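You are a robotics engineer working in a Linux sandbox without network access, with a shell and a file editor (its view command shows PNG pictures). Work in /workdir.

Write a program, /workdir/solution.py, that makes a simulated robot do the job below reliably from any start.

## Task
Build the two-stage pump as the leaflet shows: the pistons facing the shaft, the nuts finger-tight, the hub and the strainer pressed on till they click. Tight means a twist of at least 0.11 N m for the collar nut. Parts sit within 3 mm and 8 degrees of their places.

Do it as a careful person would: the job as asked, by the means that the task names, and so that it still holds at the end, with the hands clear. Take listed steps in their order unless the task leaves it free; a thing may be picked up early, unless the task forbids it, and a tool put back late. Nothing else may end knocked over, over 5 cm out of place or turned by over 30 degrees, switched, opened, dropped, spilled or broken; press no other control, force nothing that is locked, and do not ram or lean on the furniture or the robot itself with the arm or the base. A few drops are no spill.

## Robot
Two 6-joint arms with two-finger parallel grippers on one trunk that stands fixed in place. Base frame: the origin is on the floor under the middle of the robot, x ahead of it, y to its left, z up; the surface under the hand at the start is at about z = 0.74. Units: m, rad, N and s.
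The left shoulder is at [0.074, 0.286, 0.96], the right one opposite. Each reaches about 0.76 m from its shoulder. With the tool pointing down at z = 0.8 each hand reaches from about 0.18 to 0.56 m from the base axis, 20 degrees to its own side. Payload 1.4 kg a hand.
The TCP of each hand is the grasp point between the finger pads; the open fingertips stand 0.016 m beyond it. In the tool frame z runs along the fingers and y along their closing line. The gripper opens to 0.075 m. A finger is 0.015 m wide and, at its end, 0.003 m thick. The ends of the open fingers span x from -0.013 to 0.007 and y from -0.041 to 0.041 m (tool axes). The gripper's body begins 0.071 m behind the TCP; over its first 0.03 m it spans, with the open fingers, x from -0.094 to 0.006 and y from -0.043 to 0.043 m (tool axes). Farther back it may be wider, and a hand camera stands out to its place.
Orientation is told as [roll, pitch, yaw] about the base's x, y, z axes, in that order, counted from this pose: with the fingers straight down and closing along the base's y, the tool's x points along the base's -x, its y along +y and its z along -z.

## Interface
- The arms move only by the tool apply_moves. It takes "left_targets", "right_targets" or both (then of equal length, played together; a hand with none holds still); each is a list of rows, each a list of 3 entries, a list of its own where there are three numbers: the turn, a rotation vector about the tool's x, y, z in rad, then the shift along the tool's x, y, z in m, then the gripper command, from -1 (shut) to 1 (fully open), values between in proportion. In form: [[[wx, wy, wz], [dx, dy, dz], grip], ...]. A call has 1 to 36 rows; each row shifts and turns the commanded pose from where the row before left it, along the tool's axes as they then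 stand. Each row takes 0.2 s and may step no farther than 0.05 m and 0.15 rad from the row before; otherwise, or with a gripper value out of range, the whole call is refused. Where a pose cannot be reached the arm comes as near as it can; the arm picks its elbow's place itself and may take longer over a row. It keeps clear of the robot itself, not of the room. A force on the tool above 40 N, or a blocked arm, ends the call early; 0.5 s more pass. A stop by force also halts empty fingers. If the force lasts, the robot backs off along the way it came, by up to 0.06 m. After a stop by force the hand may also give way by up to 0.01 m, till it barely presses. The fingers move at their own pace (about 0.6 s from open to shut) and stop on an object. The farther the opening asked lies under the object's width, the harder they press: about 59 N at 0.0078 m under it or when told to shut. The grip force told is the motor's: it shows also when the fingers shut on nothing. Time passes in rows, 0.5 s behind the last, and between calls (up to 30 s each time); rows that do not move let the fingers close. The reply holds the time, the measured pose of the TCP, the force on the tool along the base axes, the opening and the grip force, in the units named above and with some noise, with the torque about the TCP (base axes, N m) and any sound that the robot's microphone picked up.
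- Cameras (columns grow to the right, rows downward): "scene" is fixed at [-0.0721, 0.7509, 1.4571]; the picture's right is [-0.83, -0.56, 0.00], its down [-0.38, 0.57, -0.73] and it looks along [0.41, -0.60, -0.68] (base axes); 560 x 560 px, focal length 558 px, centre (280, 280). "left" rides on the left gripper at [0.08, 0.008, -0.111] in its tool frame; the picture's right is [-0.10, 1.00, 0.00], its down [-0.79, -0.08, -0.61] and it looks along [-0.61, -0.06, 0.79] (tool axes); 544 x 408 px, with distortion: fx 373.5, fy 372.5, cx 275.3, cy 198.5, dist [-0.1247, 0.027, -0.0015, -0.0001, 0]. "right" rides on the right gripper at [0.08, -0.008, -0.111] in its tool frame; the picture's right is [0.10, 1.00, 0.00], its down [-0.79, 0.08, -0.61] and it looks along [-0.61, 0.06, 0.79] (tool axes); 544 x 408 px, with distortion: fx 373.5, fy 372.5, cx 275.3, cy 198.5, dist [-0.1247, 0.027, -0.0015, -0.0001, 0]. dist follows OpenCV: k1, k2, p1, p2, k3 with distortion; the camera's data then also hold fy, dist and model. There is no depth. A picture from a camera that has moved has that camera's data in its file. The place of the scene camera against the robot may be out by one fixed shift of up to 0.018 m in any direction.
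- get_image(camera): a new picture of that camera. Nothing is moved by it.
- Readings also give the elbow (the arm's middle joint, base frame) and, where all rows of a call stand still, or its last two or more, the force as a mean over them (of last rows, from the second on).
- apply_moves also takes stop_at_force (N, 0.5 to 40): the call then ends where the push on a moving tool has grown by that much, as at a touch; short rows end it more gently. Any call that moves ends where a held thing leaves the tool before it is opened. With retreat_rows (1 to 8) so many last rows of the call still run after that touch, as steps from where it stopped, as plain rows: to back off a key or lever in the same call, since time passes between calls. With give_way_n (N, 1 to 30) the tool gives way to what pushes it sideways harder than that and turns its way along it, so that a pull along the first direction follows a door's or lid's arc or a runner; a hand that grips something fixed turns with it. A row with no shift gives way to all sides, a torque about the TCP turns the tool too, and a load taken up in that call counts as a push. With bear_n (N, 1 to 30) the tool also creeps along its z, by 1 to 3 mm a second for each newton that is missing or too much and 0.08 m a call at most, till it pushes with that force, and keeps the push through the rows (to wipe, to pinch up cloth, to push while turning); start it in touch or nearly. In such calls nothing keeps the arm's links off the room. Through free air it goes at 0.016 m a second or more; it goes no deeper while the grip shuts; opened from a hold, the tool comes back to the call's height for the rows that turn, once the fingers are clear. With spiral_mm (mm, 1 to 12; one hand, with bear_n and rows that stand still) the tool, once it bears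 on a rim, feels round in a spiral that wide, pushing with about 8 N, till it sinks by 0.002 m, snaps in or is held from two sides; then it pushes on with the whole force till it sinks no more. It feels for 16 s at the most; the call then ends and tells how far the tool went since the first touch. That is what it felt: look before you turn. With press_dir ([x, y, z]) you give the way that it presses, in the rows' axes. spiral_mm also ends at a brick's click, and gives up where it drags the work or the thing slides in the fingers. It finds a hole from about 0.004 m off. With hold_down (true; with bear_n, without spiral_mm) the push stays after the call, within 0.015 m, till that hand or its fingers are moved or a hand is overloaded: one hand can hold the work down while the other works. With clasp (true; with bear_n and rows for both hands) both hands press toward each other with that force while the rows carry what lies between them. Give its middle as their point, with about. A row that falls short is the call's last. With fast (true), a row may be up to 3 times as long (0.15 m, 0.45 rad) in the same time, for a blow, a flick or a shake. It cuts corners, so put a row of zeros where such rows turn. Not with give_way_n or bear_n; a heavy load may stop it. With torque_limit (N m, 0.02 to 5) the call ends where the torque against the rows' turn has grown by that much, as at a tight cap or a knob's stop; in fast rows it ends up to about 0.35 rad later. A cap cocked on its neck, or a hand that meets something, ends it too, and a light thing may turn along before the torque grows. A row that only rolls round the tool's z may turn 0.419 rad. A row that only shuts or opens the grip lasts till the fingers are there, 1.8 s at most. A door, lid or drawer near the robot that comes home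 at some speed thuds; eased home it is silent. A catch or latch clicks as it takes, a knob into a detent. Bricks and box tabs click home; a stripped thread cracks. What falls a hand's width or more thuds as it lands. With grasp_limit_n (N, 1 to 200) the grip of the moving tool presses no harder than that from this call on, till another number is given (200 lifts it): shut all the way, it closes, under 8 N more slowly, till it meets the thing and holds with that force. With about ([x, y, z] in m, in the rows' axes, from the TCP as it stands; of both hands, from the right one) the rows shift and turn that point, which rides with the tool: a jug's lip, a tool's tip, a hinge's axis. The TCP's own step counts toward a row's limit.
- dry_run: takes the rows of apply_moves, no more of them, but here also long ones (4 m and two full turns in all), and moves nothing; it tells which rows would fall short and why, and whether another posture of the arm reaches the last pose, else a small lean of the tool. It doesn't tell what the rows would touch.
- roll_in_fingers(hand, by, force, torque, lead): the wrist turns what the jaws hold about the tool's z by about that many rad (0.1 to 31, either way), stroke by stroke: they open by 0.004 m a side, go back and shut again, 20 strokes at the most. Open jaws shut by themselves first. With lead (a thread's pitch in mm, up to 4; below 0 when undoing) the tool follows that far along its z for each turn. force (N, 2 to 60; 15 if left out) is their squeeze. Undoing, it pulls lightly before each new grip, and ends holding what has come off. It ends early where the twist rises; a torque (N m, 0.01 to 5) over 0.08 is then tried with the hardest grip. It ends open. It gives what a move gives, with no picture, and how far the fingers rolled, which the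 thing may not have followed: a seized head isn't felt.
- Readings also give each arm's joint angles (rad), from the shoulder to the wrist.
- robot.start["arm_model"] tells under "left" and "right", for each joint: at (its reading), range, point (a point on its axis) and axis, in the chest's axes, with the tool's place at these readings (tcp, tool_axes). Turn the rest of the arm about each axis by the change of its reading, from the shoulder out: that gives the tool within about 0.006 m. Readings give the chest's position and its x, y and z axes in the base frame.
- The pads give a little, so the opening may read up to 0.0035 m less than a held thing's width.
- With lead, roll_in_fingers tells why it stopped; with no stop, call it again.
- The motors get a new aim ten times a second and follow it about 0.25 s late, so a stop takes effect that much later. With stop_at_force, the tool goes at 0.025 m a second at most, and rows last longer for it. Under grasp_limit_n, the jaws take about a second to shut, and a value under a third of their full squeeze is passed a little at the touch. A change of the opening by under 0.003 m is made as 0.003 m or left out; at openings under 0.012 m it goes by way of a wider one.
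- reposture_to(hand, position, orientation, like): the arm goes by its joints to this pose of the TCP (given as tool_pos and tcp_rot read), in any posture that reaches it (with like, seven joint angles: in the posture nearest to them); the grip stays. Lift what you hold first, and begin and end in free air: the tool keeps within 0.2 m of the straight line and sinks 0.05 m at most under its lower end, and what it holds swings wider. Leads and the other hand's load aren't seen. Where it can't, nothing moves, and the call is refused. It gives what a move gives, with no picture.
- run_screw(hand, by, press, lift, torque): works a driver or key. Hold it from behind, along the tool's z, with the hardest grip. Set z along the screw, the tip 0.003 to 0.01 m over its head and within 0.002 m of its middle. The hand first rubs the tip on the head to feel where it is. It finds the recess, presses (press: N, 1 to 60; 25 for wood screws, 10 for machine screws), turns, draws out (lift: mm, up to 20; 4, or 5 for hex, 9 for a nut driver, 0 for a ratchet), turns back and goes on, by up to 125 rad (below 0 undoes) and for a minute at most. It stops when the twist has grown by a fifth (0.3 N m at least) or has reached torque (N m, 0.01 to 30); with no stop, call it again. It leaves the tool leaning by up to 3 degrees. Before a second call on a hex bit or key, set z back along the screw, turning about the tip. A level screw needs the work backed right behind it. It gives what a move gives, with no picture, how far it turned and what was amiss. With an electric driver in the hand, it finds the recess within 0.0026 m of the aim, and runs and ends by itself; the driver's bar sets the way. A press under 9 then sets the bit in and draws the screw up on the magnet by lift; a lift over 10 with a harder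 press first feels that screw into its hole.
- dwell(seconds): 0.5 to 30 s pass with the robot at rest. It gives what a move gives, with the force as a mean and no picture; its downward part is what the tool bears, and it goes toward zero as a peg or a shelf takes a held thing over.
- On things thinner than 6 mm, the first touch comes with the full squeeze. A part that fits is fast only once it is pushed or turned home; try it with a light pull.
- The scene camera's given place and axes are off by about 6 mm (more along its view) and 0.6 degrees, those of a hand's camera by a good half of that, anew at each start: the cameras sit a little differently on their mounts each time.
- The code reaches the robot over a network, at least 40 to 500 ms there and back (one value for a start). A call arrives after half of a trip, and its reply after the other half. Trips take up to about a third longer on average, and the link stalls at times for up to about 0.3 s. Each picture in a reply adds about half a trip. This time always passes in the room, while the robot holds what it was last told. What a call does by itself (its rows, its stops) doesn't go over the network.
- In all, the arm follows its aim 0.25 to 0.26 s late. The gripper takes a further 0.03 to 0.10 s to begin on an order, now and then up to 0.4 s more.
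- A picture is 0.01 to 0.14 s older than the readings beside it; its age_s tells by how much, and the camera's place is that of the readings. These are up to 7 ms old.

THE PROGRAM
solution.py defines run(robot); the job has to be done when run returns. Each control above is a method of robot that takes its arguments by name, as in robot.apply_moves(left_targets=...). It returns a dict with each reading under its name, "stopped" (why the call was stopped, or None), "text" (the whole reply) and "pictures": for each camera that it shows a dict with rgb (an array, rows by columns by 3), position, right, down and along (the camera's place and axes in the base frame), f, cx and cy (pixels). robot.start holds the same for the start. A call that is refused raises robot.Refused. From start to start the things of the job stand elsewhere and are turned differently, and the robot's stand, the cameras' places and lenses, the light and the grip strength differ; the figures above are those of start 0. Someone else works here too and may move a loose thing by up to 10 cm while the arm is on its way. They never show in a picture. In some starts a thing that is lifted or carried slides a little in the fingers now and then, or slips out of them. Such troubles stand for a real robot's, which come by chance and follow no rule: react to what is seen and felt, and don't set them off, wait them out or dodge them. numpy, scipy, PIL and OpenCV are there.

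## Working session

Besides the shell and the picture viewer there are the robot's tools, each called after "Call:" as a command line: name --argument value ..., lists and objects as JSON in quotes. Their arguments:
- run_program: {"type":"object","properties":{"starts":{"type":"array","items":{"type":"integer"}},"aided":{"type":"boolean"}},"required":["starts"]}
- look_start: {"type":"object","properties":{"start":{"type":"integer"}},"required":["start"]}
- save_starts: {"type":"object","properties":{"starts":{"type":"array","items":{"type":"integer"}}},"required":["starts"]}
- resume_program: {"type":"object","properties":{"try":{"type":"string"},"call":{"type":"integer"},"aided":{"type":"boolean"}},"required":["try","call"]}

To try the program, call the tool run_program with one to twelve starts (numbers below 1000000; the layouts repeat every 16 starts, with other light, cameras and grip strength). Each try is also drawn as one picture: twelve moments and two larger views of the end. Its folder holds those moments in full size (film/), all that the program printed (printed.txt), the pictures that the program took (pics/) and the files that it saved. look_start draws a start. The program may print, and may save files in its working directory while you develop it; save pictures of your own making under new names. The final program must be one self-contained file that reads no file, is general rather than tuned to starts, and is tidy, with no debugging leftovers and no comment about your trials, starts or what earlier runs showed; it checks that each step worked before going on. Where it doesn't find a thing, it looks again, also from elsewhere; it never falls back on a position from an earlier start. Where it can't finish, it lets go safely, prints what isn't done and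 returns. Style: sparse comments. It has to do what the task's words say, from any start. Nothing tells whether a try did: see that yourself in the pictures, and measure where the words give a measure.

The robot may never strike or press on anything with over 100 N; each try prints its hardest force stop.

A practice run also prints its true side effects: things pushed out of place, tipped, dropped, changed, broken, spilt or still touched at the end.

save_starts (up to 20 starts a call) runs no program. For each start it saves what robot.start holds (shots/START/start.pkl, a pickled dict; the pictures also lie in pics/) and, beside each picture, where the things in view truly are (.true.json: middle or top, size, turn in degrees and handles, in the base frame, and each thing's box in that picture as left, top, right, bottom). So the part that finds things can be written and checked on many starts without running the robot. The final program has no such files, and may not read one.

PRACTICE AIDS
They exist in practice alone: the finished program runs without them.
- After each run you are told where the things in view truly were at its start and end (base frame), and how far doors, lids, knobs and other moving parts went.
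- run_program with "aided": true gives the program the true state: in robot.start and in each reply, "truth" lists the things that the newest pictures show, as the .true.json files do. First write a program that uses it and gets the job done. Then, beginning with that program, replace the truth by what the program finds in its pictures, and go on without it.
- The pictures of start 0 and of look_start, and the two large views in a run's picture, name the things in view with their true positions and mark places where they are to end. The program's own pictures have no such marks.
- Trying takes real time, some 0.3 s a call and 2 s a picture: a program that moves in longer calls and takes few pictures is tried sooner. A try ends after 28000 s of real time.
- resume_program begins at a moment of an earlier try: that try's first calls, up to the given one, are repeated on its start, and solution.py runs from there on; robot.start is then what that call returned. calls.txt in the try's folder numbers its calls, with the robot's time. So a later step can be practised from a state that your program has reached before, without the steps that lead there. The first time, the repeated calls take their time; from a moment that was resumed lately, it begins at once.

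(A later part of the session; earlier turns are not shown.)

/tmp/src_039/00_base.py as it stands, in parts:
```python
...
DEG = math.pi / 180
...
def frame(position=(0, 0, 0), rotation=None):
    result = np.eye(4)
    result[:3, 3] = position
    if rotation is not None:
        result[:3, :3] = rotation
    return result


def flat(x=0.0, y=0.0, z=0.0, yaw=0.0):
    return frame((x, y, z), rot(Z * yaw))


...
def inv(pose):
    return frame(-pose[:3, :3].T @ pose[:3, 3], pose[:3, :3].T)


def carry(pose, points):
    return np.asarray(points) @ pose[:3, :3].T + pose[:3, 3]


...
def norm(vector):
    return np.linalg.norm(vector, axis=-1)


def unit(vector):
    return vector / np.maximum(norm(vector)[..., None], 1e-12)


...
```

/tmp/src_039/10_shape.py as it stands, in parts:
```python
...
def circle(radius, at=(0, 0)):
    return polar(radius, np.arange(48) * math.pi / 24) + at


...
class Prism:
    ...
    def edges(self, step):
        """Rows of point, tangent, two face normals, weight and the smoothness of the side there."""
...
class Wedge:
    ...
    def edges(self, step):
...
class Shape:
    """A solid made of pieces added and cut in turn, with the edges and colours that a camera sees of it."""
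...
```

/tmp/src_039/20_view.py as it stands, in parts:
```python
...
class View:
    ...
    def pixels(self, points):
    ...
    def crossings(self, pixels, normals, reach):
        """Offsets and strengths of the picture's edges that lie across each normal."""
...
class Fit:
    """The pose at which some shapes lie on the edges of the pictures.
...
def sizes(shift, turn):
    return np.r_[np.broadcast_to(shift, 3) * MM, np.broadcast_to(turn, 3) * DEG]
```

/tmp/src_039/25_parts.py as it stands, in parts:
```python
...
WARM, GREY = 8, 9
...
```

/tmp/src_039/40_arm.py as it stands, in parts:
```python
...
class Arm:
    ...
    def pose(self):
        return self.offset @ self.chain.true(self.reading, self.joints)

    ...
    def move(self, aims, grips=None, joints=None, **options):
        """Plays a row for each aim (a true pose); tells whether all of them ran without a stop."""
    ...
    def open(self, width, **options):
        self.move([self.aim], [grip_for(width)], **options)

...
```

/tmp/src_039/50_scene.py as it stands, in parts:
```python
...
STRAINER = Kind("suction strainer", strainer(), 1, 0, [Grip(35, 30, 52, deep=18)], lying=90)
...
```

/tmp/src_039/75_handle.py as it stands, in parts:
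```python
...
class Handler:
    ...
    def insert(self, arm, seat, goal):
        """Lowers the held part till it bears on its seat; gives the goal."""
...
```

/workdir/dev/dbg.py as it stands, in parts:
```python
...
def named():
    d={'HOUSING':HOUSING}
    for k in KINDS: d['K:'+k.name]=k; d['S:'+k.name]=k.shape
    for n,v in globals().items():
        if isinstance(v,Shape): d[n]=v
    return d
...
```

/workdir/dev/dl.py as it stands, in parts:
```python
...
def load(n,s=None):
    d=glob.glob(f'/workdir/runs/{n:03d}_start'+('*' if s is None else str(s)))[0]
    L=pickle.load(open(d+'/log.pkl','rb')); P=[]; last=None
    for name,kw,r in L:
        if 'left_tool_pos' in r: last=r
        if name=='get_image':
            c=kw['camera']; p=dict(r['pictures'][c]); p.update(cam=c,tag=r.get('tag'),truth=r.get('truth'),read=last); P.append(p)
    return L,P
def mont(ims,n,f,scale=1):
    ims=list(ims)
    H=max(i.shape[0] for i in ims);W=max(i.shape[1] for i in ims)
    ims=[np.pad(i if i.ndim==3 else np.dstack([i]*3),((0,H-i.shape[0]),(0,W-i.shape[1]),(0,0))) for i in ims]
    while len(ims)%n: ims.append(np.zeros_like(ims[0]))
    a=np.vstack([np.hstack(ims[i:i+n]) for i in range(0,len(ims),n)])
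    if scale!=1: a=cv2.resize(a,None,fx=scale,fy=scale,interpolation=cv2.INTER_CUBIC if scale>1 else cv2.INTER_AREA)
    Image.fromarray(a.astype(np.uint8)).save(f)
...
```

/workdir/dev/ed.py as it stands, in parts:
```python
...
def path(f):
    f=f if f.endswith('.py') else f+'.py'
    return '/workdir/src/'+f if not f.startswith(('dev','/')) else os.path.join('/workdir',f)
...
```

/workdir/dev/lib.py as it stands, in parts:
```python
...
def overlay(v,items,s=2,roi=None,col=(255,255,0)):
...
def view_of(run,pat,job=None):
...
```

View /workdir/tmp/v.png

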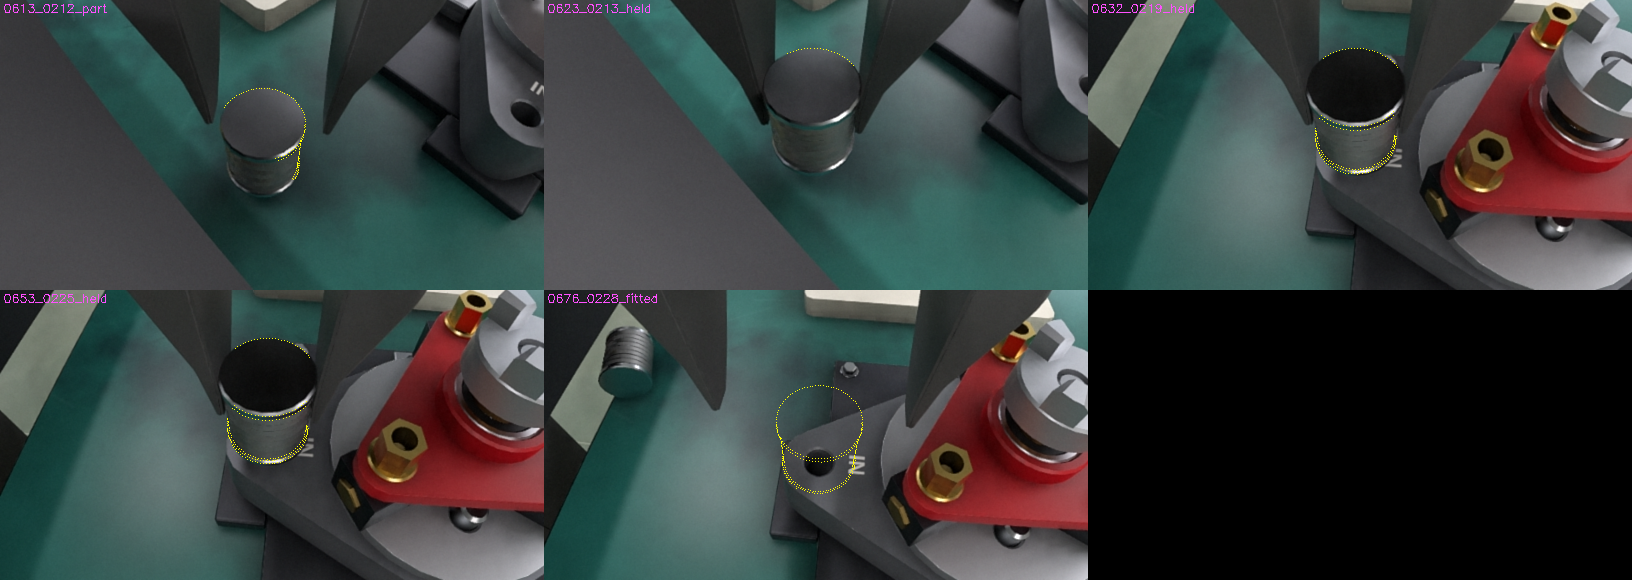

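```bash
cd /workdir && python dev/vv.py 039_start43 625:held 653:held -n 4 -c -r 75 -s 3; python - <<'E'
import sys; sys.path.insert(0,'/workdir/dev')
from lib import *
for run in ('039_start43','039_start33','039_start36','039_start41','039_start45','039_start48','039_start51','039_start58','038_start40','038_start46'):
    L=open(f'/workdir/runs/{run}/log.txt').read().splitlines()
    for f in sorted(glob.glob(f'/workdir/runs/{run}/v/*held*')):
        v=pickle.load(open(f,'rb'))
        if 'strainer' in v['solids'][0][0]:
            h=inv(v['tool'])@v['solids'][0][1]; top=carry(h,Z*.052)*1e3
            print(run[4:],v['n'],v['side'],top.round(1),(h[:2,2]/DEG).round(1),end=' | ')
    print(); print('   ',[l.strip()[:18] for l in L[[i for i,l in enumerate(L) if 'STATE 14' in l][0]:] if l.split()[1:2] and l.split()[1] in('press','home','spiral')][:7])
E
```

```text
4
start43 623 right [-0.2  0.1 -6.2] [0.2 0. ] | start43 625 right [-0.2  0.4 -6. ] [0.5 0. ] | start43 628 right [-0.4  0.5 -5.8] [ 0.7 -0. ] | start43 632 right [-0.5  0.5 -5.7] [ 0.8 -0.1] | start43 643 right [-0.6  0.4 -5.6] [ 0.9 -0.1] | start43 648 right [-0.6  0.4 -5.6] [ 1.  -0.1] | start43 653 right [-0.6  0.4 -5.6] [ 1.  -0.2] | 
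    ['637   press 9.19 [', '638   press 9.02 [', '639   spiral 8.85 ', '640   press 8.58 [', '658   press 8.81 [', '659   press 8.8 [-', '660   spiral 8.21 ']
start33 717 left [-4.2 -0.  -5.5] [-13.7  -0.2] | start33 719 left [-4.   0.  -5.7] [-13.2  -0.1] | start33 723 left [-4.   0.1 -5.8] [-13.1  -0.1] | 
    ['728   press 0.555 ', '729   home -0.478 ', '767   press 7.69 [', '768   press 7.24 [', '769   home 3.22 [0']
start36 693 right [1.  0.8 8.3] [-0.5  6.9] | start36 695 right [1.4 1.  7.7] [-0.6  6.9] | start36 709 right [ 0.1 -0.  -7. ] [-6.7 -0.3] | start36 711 right [ 0.3 -0.1 -7.2] [-6.6 -0.4] | start36 713 right [ 0.4 -0.1 -7.3] [-6.6 -0.4] | 
    ['714   press 0.336 ', '715   home -1.99 [', '747   press 9.52 [', '748   press 8.82 [', '749   spiral 3.82 ', '750   home 3.71 [-']
start41 101 left [-17.5  -0.1  -5.1] [-44.3  -0.1] | start41 103 left [-17.4  -0.1  -5. ] [-44.1  -0.1] | start41 702 right [ 3.1  0.1 -5.5] [0.2 0.2] | start41 704 right [ 3.7  0.  -6.2] [-0.3  0.4] | start41 708 right [ 3.8  0.  -6.4] [-0.3  0.5] | start41 711 right [ 3.8  0.1 -6.5] [-0.4  0.6] | 
    ['716   press 0.957 ', '717   home -2.81 [', '756   press 2.96 [', '757   home 3.02 [0']
start45 778 right [-0.6  0.1 -6.9] [-1.1 -0.2] | start45 780 right [-1.1  0.2 -6. ] [-1.5 -0.3] | start45 784 right [-1.2  0.2 -5.7] [-1.7 -0.3] | start45 789 right [-1.4  0.3 -5.5] [-1.6 -0.4] | 
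    ['794   press -2.07 ', '795   home -6.15 [', '814   press 3.36 [', '815   home 2.98 [-']
start48 807 left [-2.4  0.1 -6.4] [-6.7  0.1] | start48 809 left [-2.1  0.1 -6.8] [-6.7  0.1] | start48 812 left [-2.  0. -7.] [-6.6  0. ] | start48 819 left [-2.  0. -7.] [-6.5  0. ] | start48 824 left [-2.   0.  -7.1] [-6.6 -0. ] | 
    ['813   press 11.1 [', '814   press 11.2 [', '815   spiral 10.8 ', '816   press 10.9 [', '829   press 0.639 ', '830   home -0.926 ', '890   press 0.127 ']
start51 733 left [-7.1 -0.2 -3. ] [-27.4   0.2] | start51 735 left [-7.  -0.2 -3.1] [-27.5   0.3] | start51 742 left [-7.  -0.1 -3. ] [-27.5   0.4] | 
    ['743   press 1.89 [', '744   home -2.26 [', '809   press 5.38 [', '810   home 4.87 [-']
start58 824 left [-1.4  0.  -7.9] [-7.   0.2] | start58 826 left [-1.1  0.1 -8.5] [-7.   0.3] | start58 829 left [-0.8  0.1 -8.9] [-7.2  0.3] | start58 834 left [-0.8  0.1 -8.9] [-7.2  0.3] | start58 845 left [-0.8  0.1 -8.9] [-7.1  0.4] | 
    ['839   press 10.9 [', '840   press 10.8 [', '841   spiral 10.4 ', '842   press 10.3 [', '846   press 2.17 [', '847   home -3.01 [', '871   press 9.36 [']
start40 896 left [-1.2 -0.  -8.7] [-6.7  0. ] | start40 898 left [-0.8 -0.  -9.4] [-6.6 -0. ] | start40 903 left [-0.6 -0.  -9.7] [-6.6  0. ] | start40 913 left [-0.6 -0.  -9.8] [-6.6  0. ] | start40 918 left [-0.6 -0.  -9.8] [-6.6  0. ] | start40 923 left [-0.5 -0.  -9.9] [-6.6  0. ] | start40 933 left [-0.4 -0.  -9.9] [-6.5  0.1] | start40 938 left [-0.5  0.  -9.8] [-6.5  0. ] | 
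    ['927   press 11.9 [', '928   press 11.9 [', '929   spiral 12.3 ', '930   press 12.2 [', '943   press 5.67 [', '944   home 3.33 [-', '945   home -0.232 ']
start46 646 right [-1.4 -0.  -8.3] [ 0.  -0.1] | start46 648 right [-1.5 -0.  -7.9] [ 0.4 -0.1] | start46 651 right [-1.6  0.  -7.7] [ 0.6 -0.1] | start46 654 right [-1.6  0.  -7.7] [ 0.6 -0.1] | 
    ['655   press 0.421 ', '656   home -3.31 [', '696   press 8.27 [', '697   press 7.73 [', '698   spiral 3.04 ', '699   home 2.76 [-']
```

View /workdir/tmp/v.png

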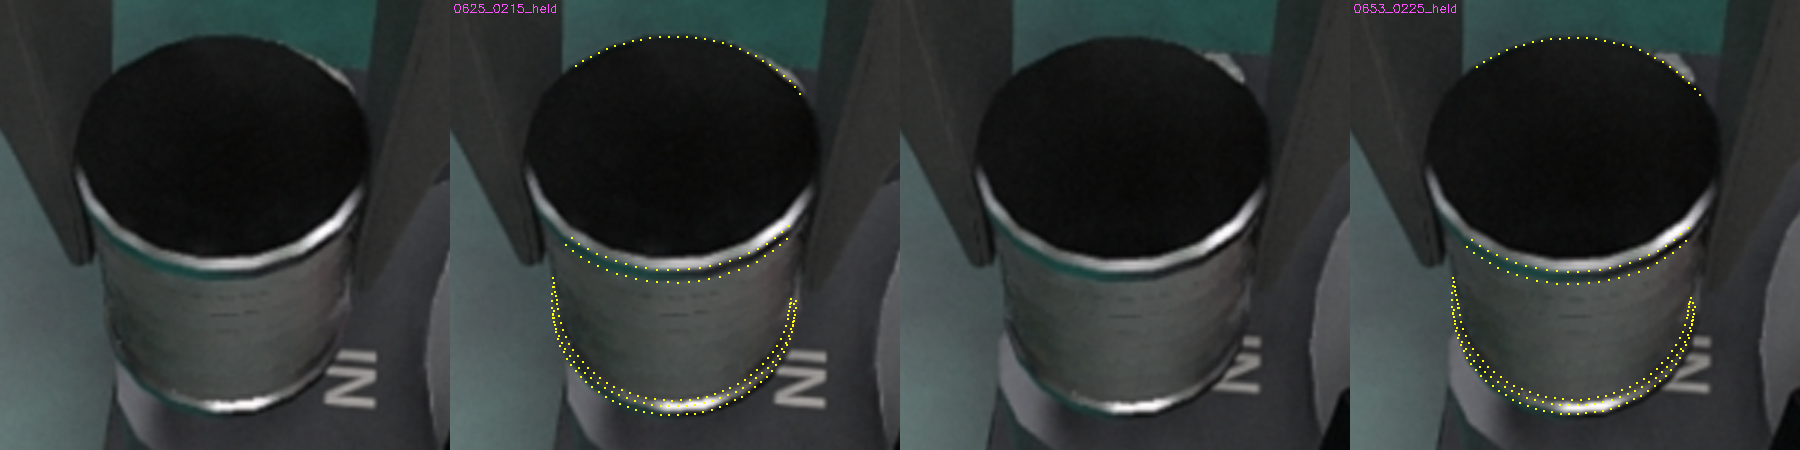

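```bash
cd /workdir && cat > dev/t52.py <<'E'
import glob,re,collections,sys
out=collections.defaultdict(list)
for d in sorted(x for p in sys.argv[1:] for x in glob.glob('/workdir/runs/%s*'%p)):
    kind=None; seq=[]
    def flush():
        global seq
        if seq: out[kind].append((d.split('start')[1],seq))
        seq=[]
    for l in open(d+'/log.txt'):
        m=re.match(r'\s*\d+ (\w+ \w+) (left|right) ',l)
        if m and ' tool [' in l: flush(); kind=m[1]
        w=l.split()
        if len(w)>2 and w[1] in('press','spiral','mesh','home'): seq.append((w[1][0],float(w[2])))
        if len(w)>2 and w[1]=='align' and seq and seq[-1][0]!='|': seq.append(('|',0))
    flush()
for k,v in out.items():
    easy=[s for r,s in v if not any(a in 'sm' for a,b in s)]
    last=[[b for a,b in s if a=='p'][-1] for s in easy if any(a=='p' for a,b in s)]
    print(k,len(v),'easy',len(easy),'last press %.1f..%.1f'%(min(last),max(last)))
    for r,s in v:
        if any(a in 'sm' for a,b in s):
            t=[]
            for i,(a,b) in enumerate(s):
                if a=='|': t.append('|')
                elif a!='p' or i+1==len(s) or s[i+1][0] not in 'p|': t.append('%s%.0f'%(a,b))
            print('   ',r,' '.join(t))
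E
python dev/t52.py 034 035 038 039
```

```text
idler gear 27 easy 25 last press -0.7..1.9
    18 p15 s15 | p2 h1
    47 p14 s13 | p-1 h-1
drive shaft 27 easy 25 last press 0.3..3.9
    35 p17 s17 | p17 s17 | p16 s15 | p16 s16 p16
    35 p16 s15 | p2 h2
port plate 26 easy 26 last press -1.7..3.9
eccentric bearing 26 easy 25 last press -3.6..-1.0
    44 p12 s-3 h-3
piston element 78 easy 62 last press -2.2..2.7
    18 p40 s-1 h-1
    20 p40 s40 | p-2 h-2
    42 p39 s-1 h-3
    37 p41 s-0 h-1
    39 p39 s-2 h-2
    39 p41 s41 | p0 h0
    40 p41 s40 | p1 h-1
    46 p41 s0 h-0
    33 p41 s1 h-0
    34 p40 s-1 h-2
    38 p40 s-1 h-2
    43 p41 s41 | p2 h0
    45 p40 s-1 h-1
    48 p41 s40 | p40 s41 | p40 s40 | p40 s-0 h-0
    51 p42 s1 h1
    51 p41 s41 | p42 s42 | p42 s41 | p2 h1
bearing carrier 26 easy 26 last press -0.8..1.9
collar nut 81 easy 80 last press 4.1..8.2
    34 | p9 s8 | p10 s9 | p10 s10 | p9 s8
shaft bearing 25 easy 23 last press 5.8..9.0
    21 p20 s8 h8
    42 p10 s10 | p10 s10 | p10 s10 | p10 s10 p10
bronze spacer 24 easy 22 last press -2.7..2.9
    21 p7 s-3 h-3
    36 p7 s-2 h-2
coupling hub 24 easy 24 last press 1.5..4.1
suction strainer 24 easy 19 last press -2.1..8.0
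    35 p11 s11 | p10 s10 | p11 s11 | p11 s2 h-1 h-3 h-3
    40 p12 s12 | p6 h3 h-0 h-0
    43 p9 s9 | p9 s8 h7 h6 h6
    48 p11 s11 | p1 h-1
    58 p11 s10 | p2 h-3
drive spider 23 easy 16 last press 0.1..7.4
    18 p10 s5 h4
    27 p8 s4 h4
    32 p9 s4 h4
    42 p9 s5 h3
    44 p9 s4 h3
    46 p8 s3 h3
    36 p9 s4 h4
```

```bash
cd /workdir && cat > dev/t53.py <<'E'
from lib import *
V=[]; N=named()
for f in sorted(glob.glob('/workdir/runs/03[4589]_*/v/*fitted*')):
    r=pickle.load(open(f,'rb'))
    if 'strainer' in r['solids'][0][0]:
        v=view_of(f.split('/')[3],f.split('/')[-1]); v.nom=r['pump']@flat(-.088,0,.0326); v.others=[(N[a],b) for a,b in r['others']]; v.name=f.split('/')[3]
        if Fit([(v,STRAINER.shape,v.nom,v.others)],v.nom,sizes(.3,0),(3,2)).quality>.3: V.append(v)
if __name__=='__main__':
    print(len(V)); ims=[]
    for v in V[::3][:8]:
        c=v.pixels(carry(v.nom,Z*.035)[None])[0]
        ims.append(overlay(v,[(STRAINER.shape,v.nom,v.others)],4,(c,58)))
    mont([np.ascontiguousarray(i) for i in ims],4,'/workdir/tmp/v.png')
    for v in V:
        f=Fit([(v,STRAINER.shape,v.nom,v.others)],v.nom@frame(Z*.04),sizes(3,0),(4,3,2)); ray=unit(carry(v.nom,Z*.035)-v.pose[:3,3]); d=carry(f.move@v.nom,Z*0)-v.nom[:3,3]
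        print(v.name,'%.2f'%f.quality,'range %.0f'%(1e3*norm(carry(v.nom,Z*.035)-v.pose[:3,3])),'along %.1f'%(1e3*d@ray),'z %.1f'%(d[2]*1e3),'ahead %.1f'%(1e3*d@unit(ray*[1,1,0])))
E
python dev/t53.py; sed -n '/^class Prism/,/^class Wedge/p' src/10_shape.py
```

```text
23
034_start17 0.55 range 170 along 0.5 z -0.5 ahead 0.2
034_start18 0.54 range 176 along -0.0 z -0.1 ahead -0.2
034_start20 0.54 range 177 along 0.4 z -0.8 ahead -0.5
034_start21 0.57 range 167 along 0.6 z -1.1 ahead -0.4
035_start27 0.35 range 180 along 2.8 z -2.5 ahead 1.1
035_start29 0.51 range 172 along 0.3 z -0.2 ahead 0.3
035_start32 0.45 range 184 along -0.2 z -0.2 ahead -1.0
035_start35 0.45 range 185 along -0.4 z 0.3 ahead -0.3
035_start42 0.44 range 166 along -1.3 z 1.4 ahead -0.1
038_start37 0.60 range 171 along 0.9 z -1.3 ahead -0.4
038_start39 0.36 range 175 along 2.1 z -1.7 ahead 1.3
038_start40 0.55 range 175 along 0.4 z -0.9 ahead -0.8
038_start44 0.62 range 169 along 0.5 z -1.0 ahead -0.6
038_start46 0.52 range 170 along 1.1 z -0.7 ahead 0.9
038_start47 0.35 range 167 along 1.5 z -1.2 ahead 1.0
039_start33 0.47 range 171 along 0.5 z -0.5 ahead 0.1
039_start34 0.45 range 165 along 0.1 z -0.7 ahead -0.8
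039_start36 0.57 range 167 along 1.2 z -0.9 ahead 0.7
039_start41 0.62 range 170 along 0.4 z -0.2 ahead 0.5
039_start45 0.60 range 173 along 0.2 z -0.4 ahead -0.4
039_start48 0.56 range 176 along -0.1 z -0.3 ahead -0.7
039_start51 0.49 range 166 along -0.2 z 0.1 ahead -0.2
039_start58 0.42 range 166 along 2.5 z -2.1 ahead 1.4
class Prism:
    def __init__(self, outline, z0, z1, colour=None, cut=False, pose=None, rims=(1, 1), sides=1):
        self.outline, self.z0, self.z1 = np.asarray(outline, float), z0, z1
        self.colour, self.cut, self.rims, self.sides = colour, cut, rims, sides
        self.pose = np.eye(4) if pose is None else pose
        self.origin = self.outline.min(0) - 1
        self.mask = np.zeros(tuple((np.ptp(self.outline, axis=0) * 5 + 11).astype(int))[::-1], np.uint8)
        cv2.fillPoly(self.mask, [np.round((self.outline - self.origin) * 80).astype(np.int32)], 1, shift=4)

    def corners(self):
        return carry(self.pose, np.vstack([np.c_[self.outline, np.full(len(self.outline), z)]
                                           for z in (self.z0, self.z1)]))

    def holds(self, points):
        local = carry(inv(self.pose), points)
        cell = np.clip(np.round((local[:, :2] - self.origin) * 5), 0, np.array(self.mask.shape[::-1]) - 1).astype(int)
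        return (self.mask[cell[:, 1], cell[:, 0]] > 0) & (local[:, 2] > self.z0) & (local[:, 2] < self.z1)

    def edges(self, step):
        """Rows of point, tangent, two face normals, weight and the smoothness of the side there."""
        ring = np.c_[self.outline, np.zeros(len(self.outline))]
        legs = np.roll(ring, -1, 0) - ring
        out = np.cross(unit(legs), Z)
        stations = np.r_[0, np.cumsum(norm(legs))]
        count = max(16, int(stations[-1] / step))
        along = (np.arange(count) + 0.5) * stations[-1] / count
        leg = np.searchsorted(stations, along) - 1
        points = ring[leg] + unit(legs)[leg] * (along - stations[leg])[:, None]
        rows = []
        for z, up, weight in zip((self.z0, self.z1), (-Z, Z), self.rims):
            rows.append(np.c_[points + Z * z, unit(legs)[leg], out[leg], np.tile(np.r_[up, weight, 0], (count, 1))])
        before = np.roll(out, 1, 0)
        smooth = (before * out).sum(1) > 0.9
        levels = max(1, int((self.z1 - self.z0) / step))
        for z in self.z0 + (np.arange(levels) + 0.5) * (self.z1 - self.z0) / levels:
            rows.append(np.c_[ring + Z * z, np.tile(Z, (len(ring), 1)), before, out,
                              np.full(len(ring), self.sides), smooth])
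        rows = np.vstack(rows)
        rows[:, :3] = carry(self.pose, rows[:, :3])
        rows[:, 3:12] = (rows[:, 3:12].reshape(-1, 3) @ self.pose[:3, :3].T).reshape(-1, 9)
        return rows

    def faces(self, step):
        """Rows of point and normal on both ends and, if the prism is round, on its side."""
        low, high = self.outline.min(0), self.outline.max(0)
        grid = np.mgrid[low[0]:high[0]:step, low[1]:high[1]:step].reshape(2, -1).T + step / 3
        grid = grid[np.all([self.holds(carry(self.pose, np.c_[grid + side, np.full(len(grid), self.z1 - 0.05)]))
                            for side in polar(0.8, np.arange(4) * math.pi / 2)], 0)]
        rows = [np.c_[grid, np.tile(np.r_[z, up], (len(grid), 1))] for z, up in ((self.z0, -Z), (self.z1, Z))]
        if len(self.outline) == 48:
            ring = self.outline[::2]
            rows += [np.c_[ring, np.full(24, z), unit(ring - ring.mean(0)), np.zeros(24)]
                     for z in np.arange(self.z0 + step, self.z1 - step / 2, step)]
        rows = np.vstack(rows)
        return np.c_[carry(self.pose, rows[:, :3]), rows[:, 3:] @ self.pose[:3, :3].T]


class Wedge:
```

View /workdir/tmp/v.png

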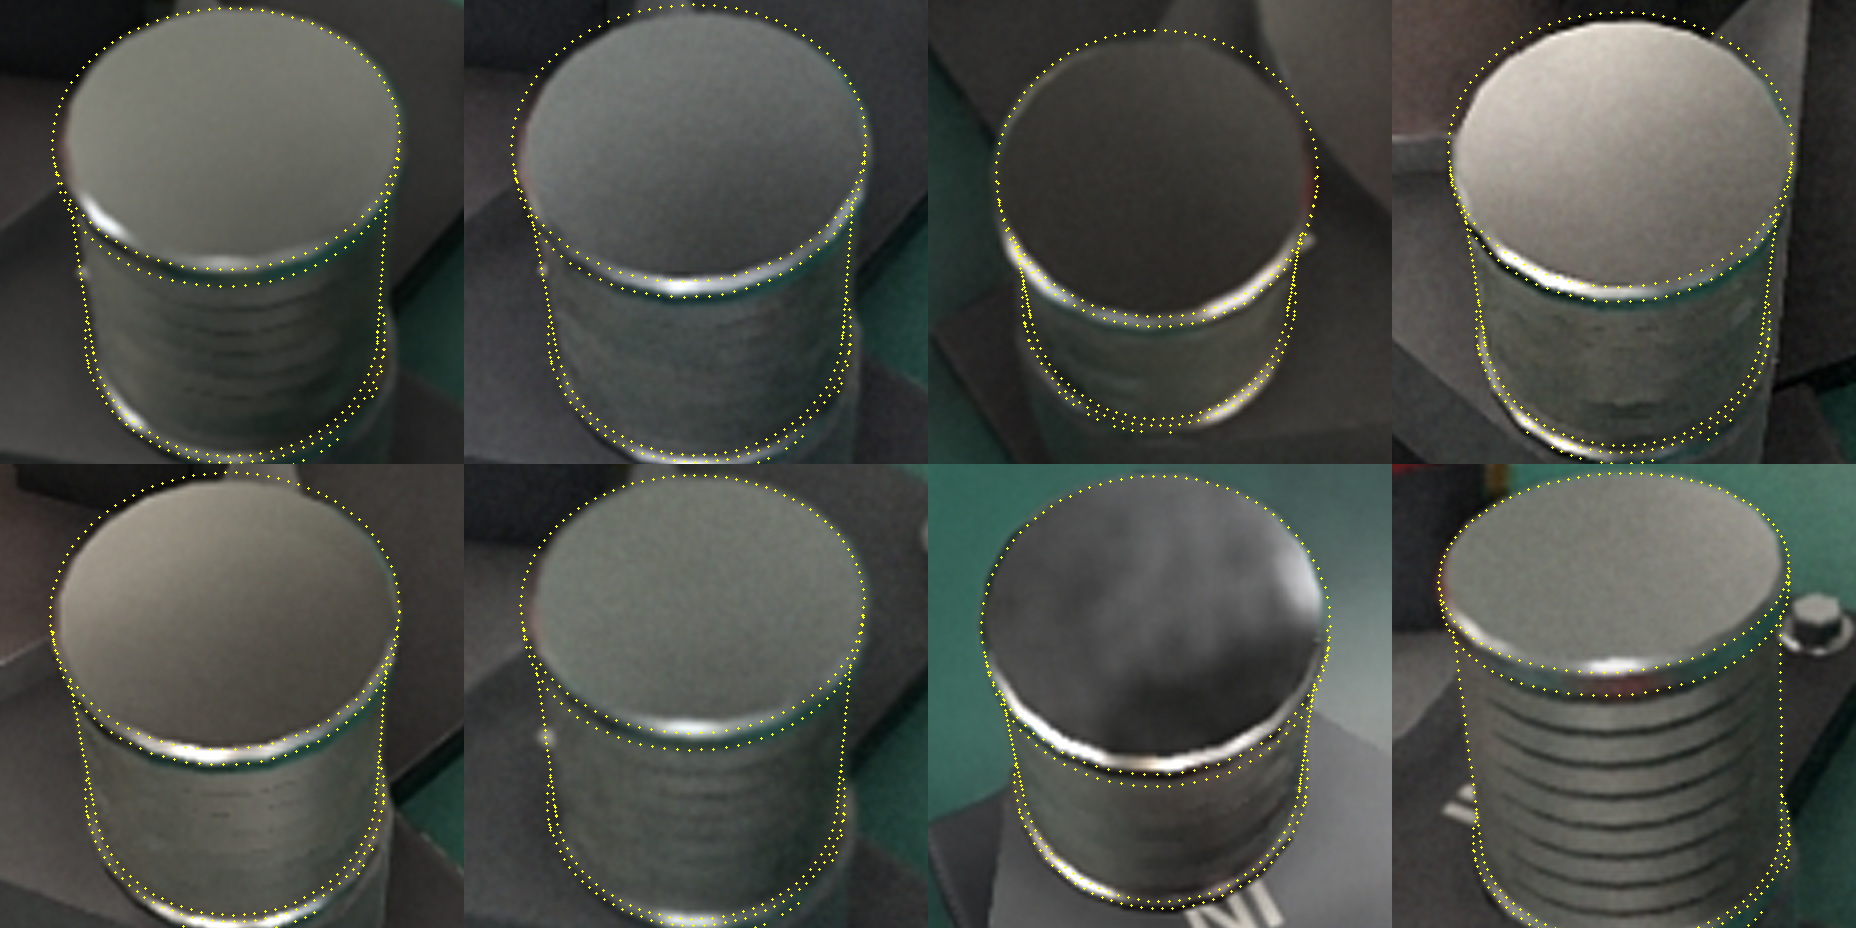

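```bash
cd /workdir && cat > dev/t54.py <<'E'
from t53 import *
def model(p):
    R,r,zt,c,zu,Rc,Rb,zb0,zb1,rb=p
    return Shape([Prism(circle(7),0,15,GREY),Prism(circle(Rb),zb0,zb1,rims=(1,W[0])),Prism(circle(rb),zb1-.1,zb1+.8,rims=(0,W[1]),sides=0),Prism(circle(Rc),16,50,GREY),
      Prism(circle(R),zu,zt-c,rims=(W[2],W[3])),Prism(circle(r),zt-c-.1,zt,GREY,rims=(0,1),sides=0)],1.2,.5)
W=[1,1,1,1]
def score(p):
    s=model(p); return np.mean([Fit([(v,s,v.nom,v.others)],v.nom@frame(Z*.04),sizes((.5,.5,.2),0),(3,2)).quality for v in V])
if __name__=='__main__':
    print(np.mean([Fit([(v,STRAINER.shape,v.nom,v.others)],v.nom@frame(Z*.04),sizes((.5,.5,.2),0),(3,2)).quality for v in V]))
    p=np.array([18,17.2,52,.9,49.3,17.1,18,13.4,15.3,17.3]); best=score(p); print(best)
    for step in (.4,.2):
        for k in range(len(p)):
            for d in (step,-step):
                while True:
                    q=p.copy(); q[k]+=d
                    if q[3]<.3 or q[1]>q[0]-.2 or q[9]>q[6]-.2: break
                    s=score(q)
                    if s<=best: break
                    p,best=q,s
        print(p,best,flush=True)
    s=model(p)
    # per-edge match
    acc={}
    for v in V:
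        pose=Fit([(v,s,v.nom,v.others)],v.nom@frame(Z*.04),sizes((.5,.5,.2),0),(3,2)).move@v.nom
        idx,_,px,n,w=v.edges(s,pose,v.others); o,st=v.crossings(px,n,2); m=(st*np.exp(-.5*o**2/.81)).max(1); off=o[np.arange(len(o)),st.argmax(1)]
        P=s.points[idx]*1e3; far=(s.points[idx][:,:2]@carry(inv(pose),v.pose[:3,3])[:2])<0
        for a,t,f,mm in zip(P,s.tangents[idx],far,m): acc.setdefault((round(norm(a[:2]),1),'side' if abs(t[2])>.5 else round(a[2],1),bool(f)),[]).append(mm)
    for k,x in acc.items(): print(k,len(x),'%.2f'%np.mean(x))
E
time python dev/t54.py
```

```text
0.4782346619727029
0.5150426473698148
[18.  17.2 52.4  1.3 50.5 17.1 17.6 13.8 17.3 17.3] 0.592518799177156
[18.  17.2 52.2  1.3 50.5 17.1 17.6 13.8 17.1 17.3] 0.5960385495851562
(np.float64(17.6), np.float64(13.8), False) 197 0.49
(np.float64(17.6), np.float64(17.1), False) 218 0.41
(np.float64(17.6), 'side', False) 92 0.30
(np.float64(17.1), 'side', False) 1042 0.37
(np.float64(18.0), np.float64(50.5), True) 231 0.58
(np.float64(18.0), np.float64(50.5), False) 1071 0.71
(np.float64(18.0), np.float64(50.9), True) 1072 0.61
(np.float64(18.0), np.float64(50.9), False) 1081 0.70
(np.float64(18.0), 'side', False) 46 0.56
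(np.float64(17.2), np.float64(52.2), True) 1022 0.65
(np.float64(17.2), np.float64(52.2), False) 1025 0.57
(np.float64(17.6), np.float64(17.1), True) 6 0.68
real	0m26.770s
user	0m32.615s
sys	0m0.365s
```

```bash
cd /workdir && wc -l src/* && cat src/40_arm.py 2>/dev/null || ls src
```

```text
   108 src/00_base.py
   210 src/10_shape.py
   190 src/20_view.py
   114 src/25_parts.py
   124 src/30_chain.py
   277 src/40_arm.py
   292 src/50_scene.py
   247 src/55_detect.py
   279 src/60_plan.py
   250 src/70_survey.py
   382 src/75_handle.py
   117 src/77_nuts.py
   163 src/80_job.py
  2753 total
# ---------------------------------------------------------------- an arm with its gripper and camera

SPAN = 0.075
MARGIN, HEADROOM = 10, 8 * MM
TIP = 0.0155
STIFFNESS, RIGIDITY = 2000.0, 10000.0
MOUNTS = {"left": [0.0806, 0.0077, -0.1108, -0.4957, -0.5469, 1.6021],
          "right": [0.0806, -0.0077, -0.1108, -0.5330, -0.4832, 1.4163]}
FINGERS = {side: Shape(finger(side)) for side in (1, -1)}
FINGER_SKINS = {side: np.vstack([shape.skin(5), shape.points[shape.points[:, 2] > 0]]) + Z * MM
                for side, shape in FINGERS.items()}
BODY_SKIN = Shape([Prism(box(-94, 7, -46, 46), -101, -69), Prism(box(-78, 7, -30, 30), -70, -55),
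                   Prism(circle(33, (-43, 0)), -220, -100), Prism(box(58, 104, -26, 26), -140, -95),
                   Prism(box(-20, 70, -20, 20), -150, -112)], step=8, cell=2).skin(8)


def hand_cloud(opening):
    return np.vstack([BODY_SKIN] + [skin + Y * side * opening / 2 for side, skin in FINGER_SKINS.items()])


def grip_for(width):
    return min(2 * width / SPAN - 1, 1)


def between(start, goal, step=0.03, angle=0.12):
    """Poses along the straight way to the goal."""
    gap = gaps(goal[None], start[None])[0]
    count = int(max(norm(gap[:3]) / step, norm(gap[3:]) / angle)) + 1
    return [turned(shifted(start, gap[:3] * k / count), gap[3:] * k / count) for k in range(1, count + 1)]


class Arm:
    def __init__(self, robot, side):
        self.robot, self.side, self.chain = robot, side, Chain(robot.start, side)
        self.heard, self.failures = "", []
        self._take(robot.start)
        self.command, self.grip, self.offset = self.reading, 1.0, np.eye(4)
        self.told_mount = self.mount = twist(np.array(MOUNTS[side]))
        self.load, self.hold, self.width, self.passing, self.squeeze = None, None, 0.0, 0.0, 200

    def _take(self, reply):
        side = self.side
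        self.reply, self.reading = reply, read_pose(reply, side)
        self.joints = np.array(reply[side + "_joint angles"])[JOINTS]
        self.opening, self.force = reply[side + "_opening"], np.array(reply[side + "_wrist_force"])
        self.heard += str(reply.get("heard", ""))

    @property
    def pose(self):
        return self.offset @ self.chain.true(self.reading, self.joints)

    @property
    def aim(self):
        return self.offset @ self.chain.true(self.command, self.joints)

    def cloud(self):
        """Points on the hand and on what it holds, in the tool frame."""
        held = [carry(self.hold, self.load.kind.cloud)] if self.load else []
        return np.vstack([hand_cloud(self.opening)] + held)

    def move(self, aims, grips=None, joints=None, **options):
        """Plays a row for each aim (a true pose); tells whether all of them ran without a stop."""
        aims = inv(self.offset) @ np.array(aims)
        if joints is None:
            joints, room = self.chain.solve(aims, self.joints)
            if room.min() < -0.12:
                joints, room = self.chain.solve(aims)
            if room.min() < -0.12:
                self.fall_short(aims[-1])
        commands = np.linalg.inv(self.chain.warp(joints)) @ aims @ inv(self.chain.tool)
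        rows, last, pace = [], self.command, 3 if options.get("fast") else 1
        for command, grip in zip(commands, grips or [self.grip] * len(commands)):
            for pose in between(last, command, 0.048 * pace, 0.145 * pace):
                step = untwist(inv(last) @ pose)
                rows.append((pose, [step[3:].round(6).tolist(), step[:3].round(6).tolist(), float(grip)]))
                last = pose
        for first in range(0, len(rows), 36):
            poses, targets = zip(*rows[first:first + 36])
            self._take(self.robot.apply_moves(**{self.side + "_targets": list(targets)}, **options))
            self._follow([self.command, *poses], options)
            self.grip = targets[-1][2]
            dbg_lead(self)  #dbg
            if "out of reach" in self.reply["text"]:
                self.command = self.reading
                self.fall_short(aims[-1])
            if self.reply["stopped"]:
                return False
        return True

    def fall_short(self, goal):
        self.failures.append(goal)
        raise Trouble(f"the {self.side} arm can't reach there")

    def _follow(self, path, options):
        """Reckons where a call has left the commanded pose."""
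        self.command = path[-1]
        if self.reply["stopped"]:
            path = np.array([pose for start, end in zip(path, path[1:]) for pose in [start, *between(start, end, MM, 0.01)]])
            self.command = path[norm(gaps(path, self.reading[None]) * [1, 1, 1, 0.1, 0.1, 0.1]).argmin()]
        gap = self.reading[:3, 3] - self.command[:3, 3]
        if "press_dir" in options:
            way = self.command[:3, :3] @ options["press_dir"]
            lead = way * max(self.force[2] - 2, 0) / STIFFNESS
            self.command = shifted(self.command, lead + (gap if "spiral_mm" in options else way * (gap @ way)))
        elif self.reply["stopped"] and norm(gap) > 5 * MM:
            self.command = self.reading

    def shift(self, vector, step=0.02, **options):
        return self.move(between(self.aim, shifted(self.aim, vector), step), **options)

    def rise(self, height):
        """Goes straight up, as far as the arm reaches."""
        aims = np.array(between(self.aim, shifted(self.aim, Z * height), 0.01))
        able = np.cumprod(self.chain.solve(inv(self.offset) @ aims, self.joints)[1] > -0.09).astype(bool)
        if able.any():
            self.move(aims[able][::-2][::-1])

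    def gap(self, goal):
        return gaps(goal[None], self.pose[None])[0]

    def nudge(self, goal, gain=1.0, **options):
        """Moves the command by what the readings say is still missing to the goal."""
        gap = self.gap(goal) * gain
        if self.force[2] > 7 and "stop_at_force" not in options:
            gap[2] = max(gap[2], 0)
        return self.move(between(self.aim, turned(shifted(self.aim, gap[:3]), gap[3:]), 0.008, 0.08), **options)

    def settle(self, goal, within=0.6 * MM, tries=5):
        """Works against the joints' friction till the readings put the tool at the goal."""
        for attempt in range(tries):
            gap = self.gap(goal)
            if norm(gap[:3] * [1, 1, 0.4]) < within and norm(gap[3:]) < 15 * within:
                break
            self.nudge(goal, 0.9 if attempt < 2 else 0.6)

    def sink(self, goal, within=0.7 * MM):
        """Goes down to the goal, ready to stop at a touch; tells how far above it the tool has stayed."""
        stops = 0
        for attempt in range(5):
            gap = self.gap(goal)
            if stops > 1 or norm(gap[:3] * [1, 1, 0.7]) < within:
                break
            stops += not self.nudge(goal, 1.0 if attempt < 2 else 0.7, stop_at_force=7)
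        return -self.gap(goal)[2]

    def press(self, force, depth=0.0, aims=None, **options):
        """Lets the tool creep straight down, for about that depth or through those aims, to bear with that force."""
        aims = aims or [self.aim] * min(int(max(depth, 0) / 0.003) + 4, 36)
        return self.move(aims, bear_n=force, press_dir=(self.aim[:3, :3].T @ -Z).round(5).tolist(), **options)

    def relax(self):
        self.move([shifted(self.pose, Z * max(self.force[2], 0) / RIGIDITY)])

    def tug(self):
        """Pulls lightly upward and gives in again; tells whether what the hand holds is fast."""
        self.relax()
        low = self.pose[2, 3]
        for step in (5.5, 3, 3, 3, 3):
            self.shift(Z * step * MM)
            note("  tug", (self.pose[2, 3] - low) * 1e3, self.force, self.opening * 1e3)  #dbg
            if self.pose[2, 3] - low > 3.5 * MM:
                return False
            if self.force[2] < -6.5:
                break
        self.shift(Z * self.force[2] / STIFFNESS)
        return True

    def open(self, width, **options):
        self.move([self.aim], [grip_for(width)], **options)

    def shut(self, force=200):
        self.open(0, **({} if force == self.squeeze else {"grasp_limit_n": force}))
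        self.squeeze = force

    def take(self, part, hold, grasp):
        self.load, self.hold = part, hold
        self.width, self.passing = min(self.opening, grasp.width), min(grasp.opening, self.opening + 8 * MM)

    @property
    def holding(self):
        return self.opening > max(self.width - 6 * MM, self.width / 2)

    @property
    def clicked(self):
        return "snap" in self.heard or "click" in self.heard

    def check_load(self):
        if self.load and not self.holding:
            raise Trouble(f"the {self.load.kind.name} has slipped out")

    def adjust(self, view, fit, keep=True):
        """Takes a fit of fixed things, made about the tool, as a correction of where the tool is."""
        seen = inv(fit.move) @ view.tool
        if keep:
            self.chain.learn(view.joints, view.reading, seen, fit.info)
        modelled = self.chain.true(view.reading, view.joints)
        gap = np.linalg.solve(fit.info + np.diag(sizes(1.2, 0.2) ** -2), fit.info @ gaps(seen[None], modelled[None])[0])
        self.offset = turned(shifted(modelled, gap[:3]), gap[3:]) @ inv(modelled)
        self.place(view)

    def look(self):
        view = View(self.robot.get_image(camera=self.side)["pictures"][self.side])
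        view.arm, view.joints, view.opening = self, self.joints, self.opening
        view.reading = view.told @ inv(self.told_mount)
        self.place(view)
        return view

    def place(self, view):
        """Gives a view the camera pose that the present calibration implies, and masks the fingers in it."""
        view.pose = self.mount
        mask = np.zeros(view.rgb.shape[:2], np.uint8)
        for side, shape in FINGERS.items():
            for wedge in shape.pieces:
                pixels = view.pixels(wedge.corners() * MM + Y * side * view.opening / 2)
                cv2.fillConvexPoly(mask, cv2.convexHull(np.round(pixels).astype(np.int32)), 1)
        view.blocked = cv2.dilate(mask, np.ones((5, 5), np.uint8)) > 0
        view.tool = self.offset @ self.chain.true(view.reading, view.joints)
        view.pose = view.tool @ self.mount

    def find_mount(self, views):
        """Finds how the camera really sits from the edges of the fingers."""
        sights = []
        for view in views:
            view.pose = self.told_mount
            view.blocked = np.zeros_like(view.blocked)
            sights += [(view, shape, frame(Y * side * view.opening / 2), ()) for side, shape in FINGERS.items()]
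        starts = [np.r_[0, 0, depth, 0, 0, 0] for depth in (0, 0.006, -0.006)]
        fit = best_fit(sights, self.told_mount, sizes((2, 2, 5), 0.2), (22, 12, 8, 5, 3, 2), starts)
        self.mount = inv(fit.move) @ self.told_mount
        for view in views:
            self.place(view)
        return fit.quality

    def route(self, goal, relief, cloud):
        """Poses and joint angles of a way to the goal: straight up, over everything, straight down.
        Also tells how many of them lead up."""
        chain, start = self.chain, self.chain.true(self.command, self.joints)
        (last,), (room,) = chain.solve(goal)
        (first,), (cramped,) = chain.solve(start, self.joints)
        ways = [(tuck, *berth) for berth in ((16, 0.022), (13, 0.015), (MARGIN, HEADROOM)) for tuck in (0, 0.3, 0.6, 1)]
        for tuck, margin, headroom in ways if room > -0.05 else ():
            shares = np.linspace(0, 1, int(np.abs(last - first).max() / 0.09 + 14 * tuck) + 3)[:, None]
            joints = first + (last - first) * shares
            joints[:, 1:5] += tuck * np.sin(math.pi * shares) * ([0.25, 1.45, 1.2, 1.57] - joints[:, 1:5])
            readings = chain.nominal(joints)[0]
            poses = chain.warp(joints) @ readings @ chain.tool
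            poses[0], poses[-1] = start, goal
            beside, above, _ = trunk_gaps(readings)
            rise = np.maximum(relief.rise(poses, cloud, margin), np.where(beside < 0.012, -above, -1).max(1))
            heights = poses[:, 2, 3].copy()
            lowest = np.r_[heights[0], np.full(len(heights) - 2, heights[[0, -1]].min()), heights[-1]]
            heights = np.maximum(maximum_filter1d(heights + rise + headroom, 3), lowest if self.load else heights)
            for k in range(len(heights)):
                heights = np.maximum(heights, heights[k] - 0.025 * np.abs(np.arange(len(heights)) - k))
            poses[:, 2, 3] = heights
            up, down = between(start, poses[0], 0.02), between(poses[-1], goal, 0.02)
            poses = np.array(up + list(poses) + [poses[-1]] + down)
            joints = np.vstack([[first] * len(up), joints, [last] * (len(down) + 1)])
            joints, room = chain.solve(poses, joints)
            if room.min() > max(min(cramped - 0.01, -0.07), -0.3):
                return poses, joints, len(up) + 1
        self.fall_short(goal)

    def travel(self, goal, relief, opening=None):
        """Goes to the goal; the fingers take a new opening once they are clear of everything."""
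        self.offset, cloud, grip = np.eye(4), self.cloud(), self.grip
        if opening is not None:
            cloud, grip = np.vstack([cloud, hand_cloud(min(opening, SPAN))]), grip_for(opening)
        poses, joints, rising = self.route(goal, relief, cloud)
        grips = [self.grip] * rising + [grip] * (len(poses) - rising)
        if self.move(poses, grips, joints) and norm(self.gap(goal)[:3]) > 0.012:
            self.move([self.aim] * 3)
        if self.reply["stopped"] or norm(self.gap(goal)[:3]) > 0.025:
            self.command = self.reading
            self.check_load()
            raise Trouble(f"the {self.side} arm didn't arrive")
        self.command = self.command @ twist(untwist(inv(self.command) @ self.reading) * 0.3)
```

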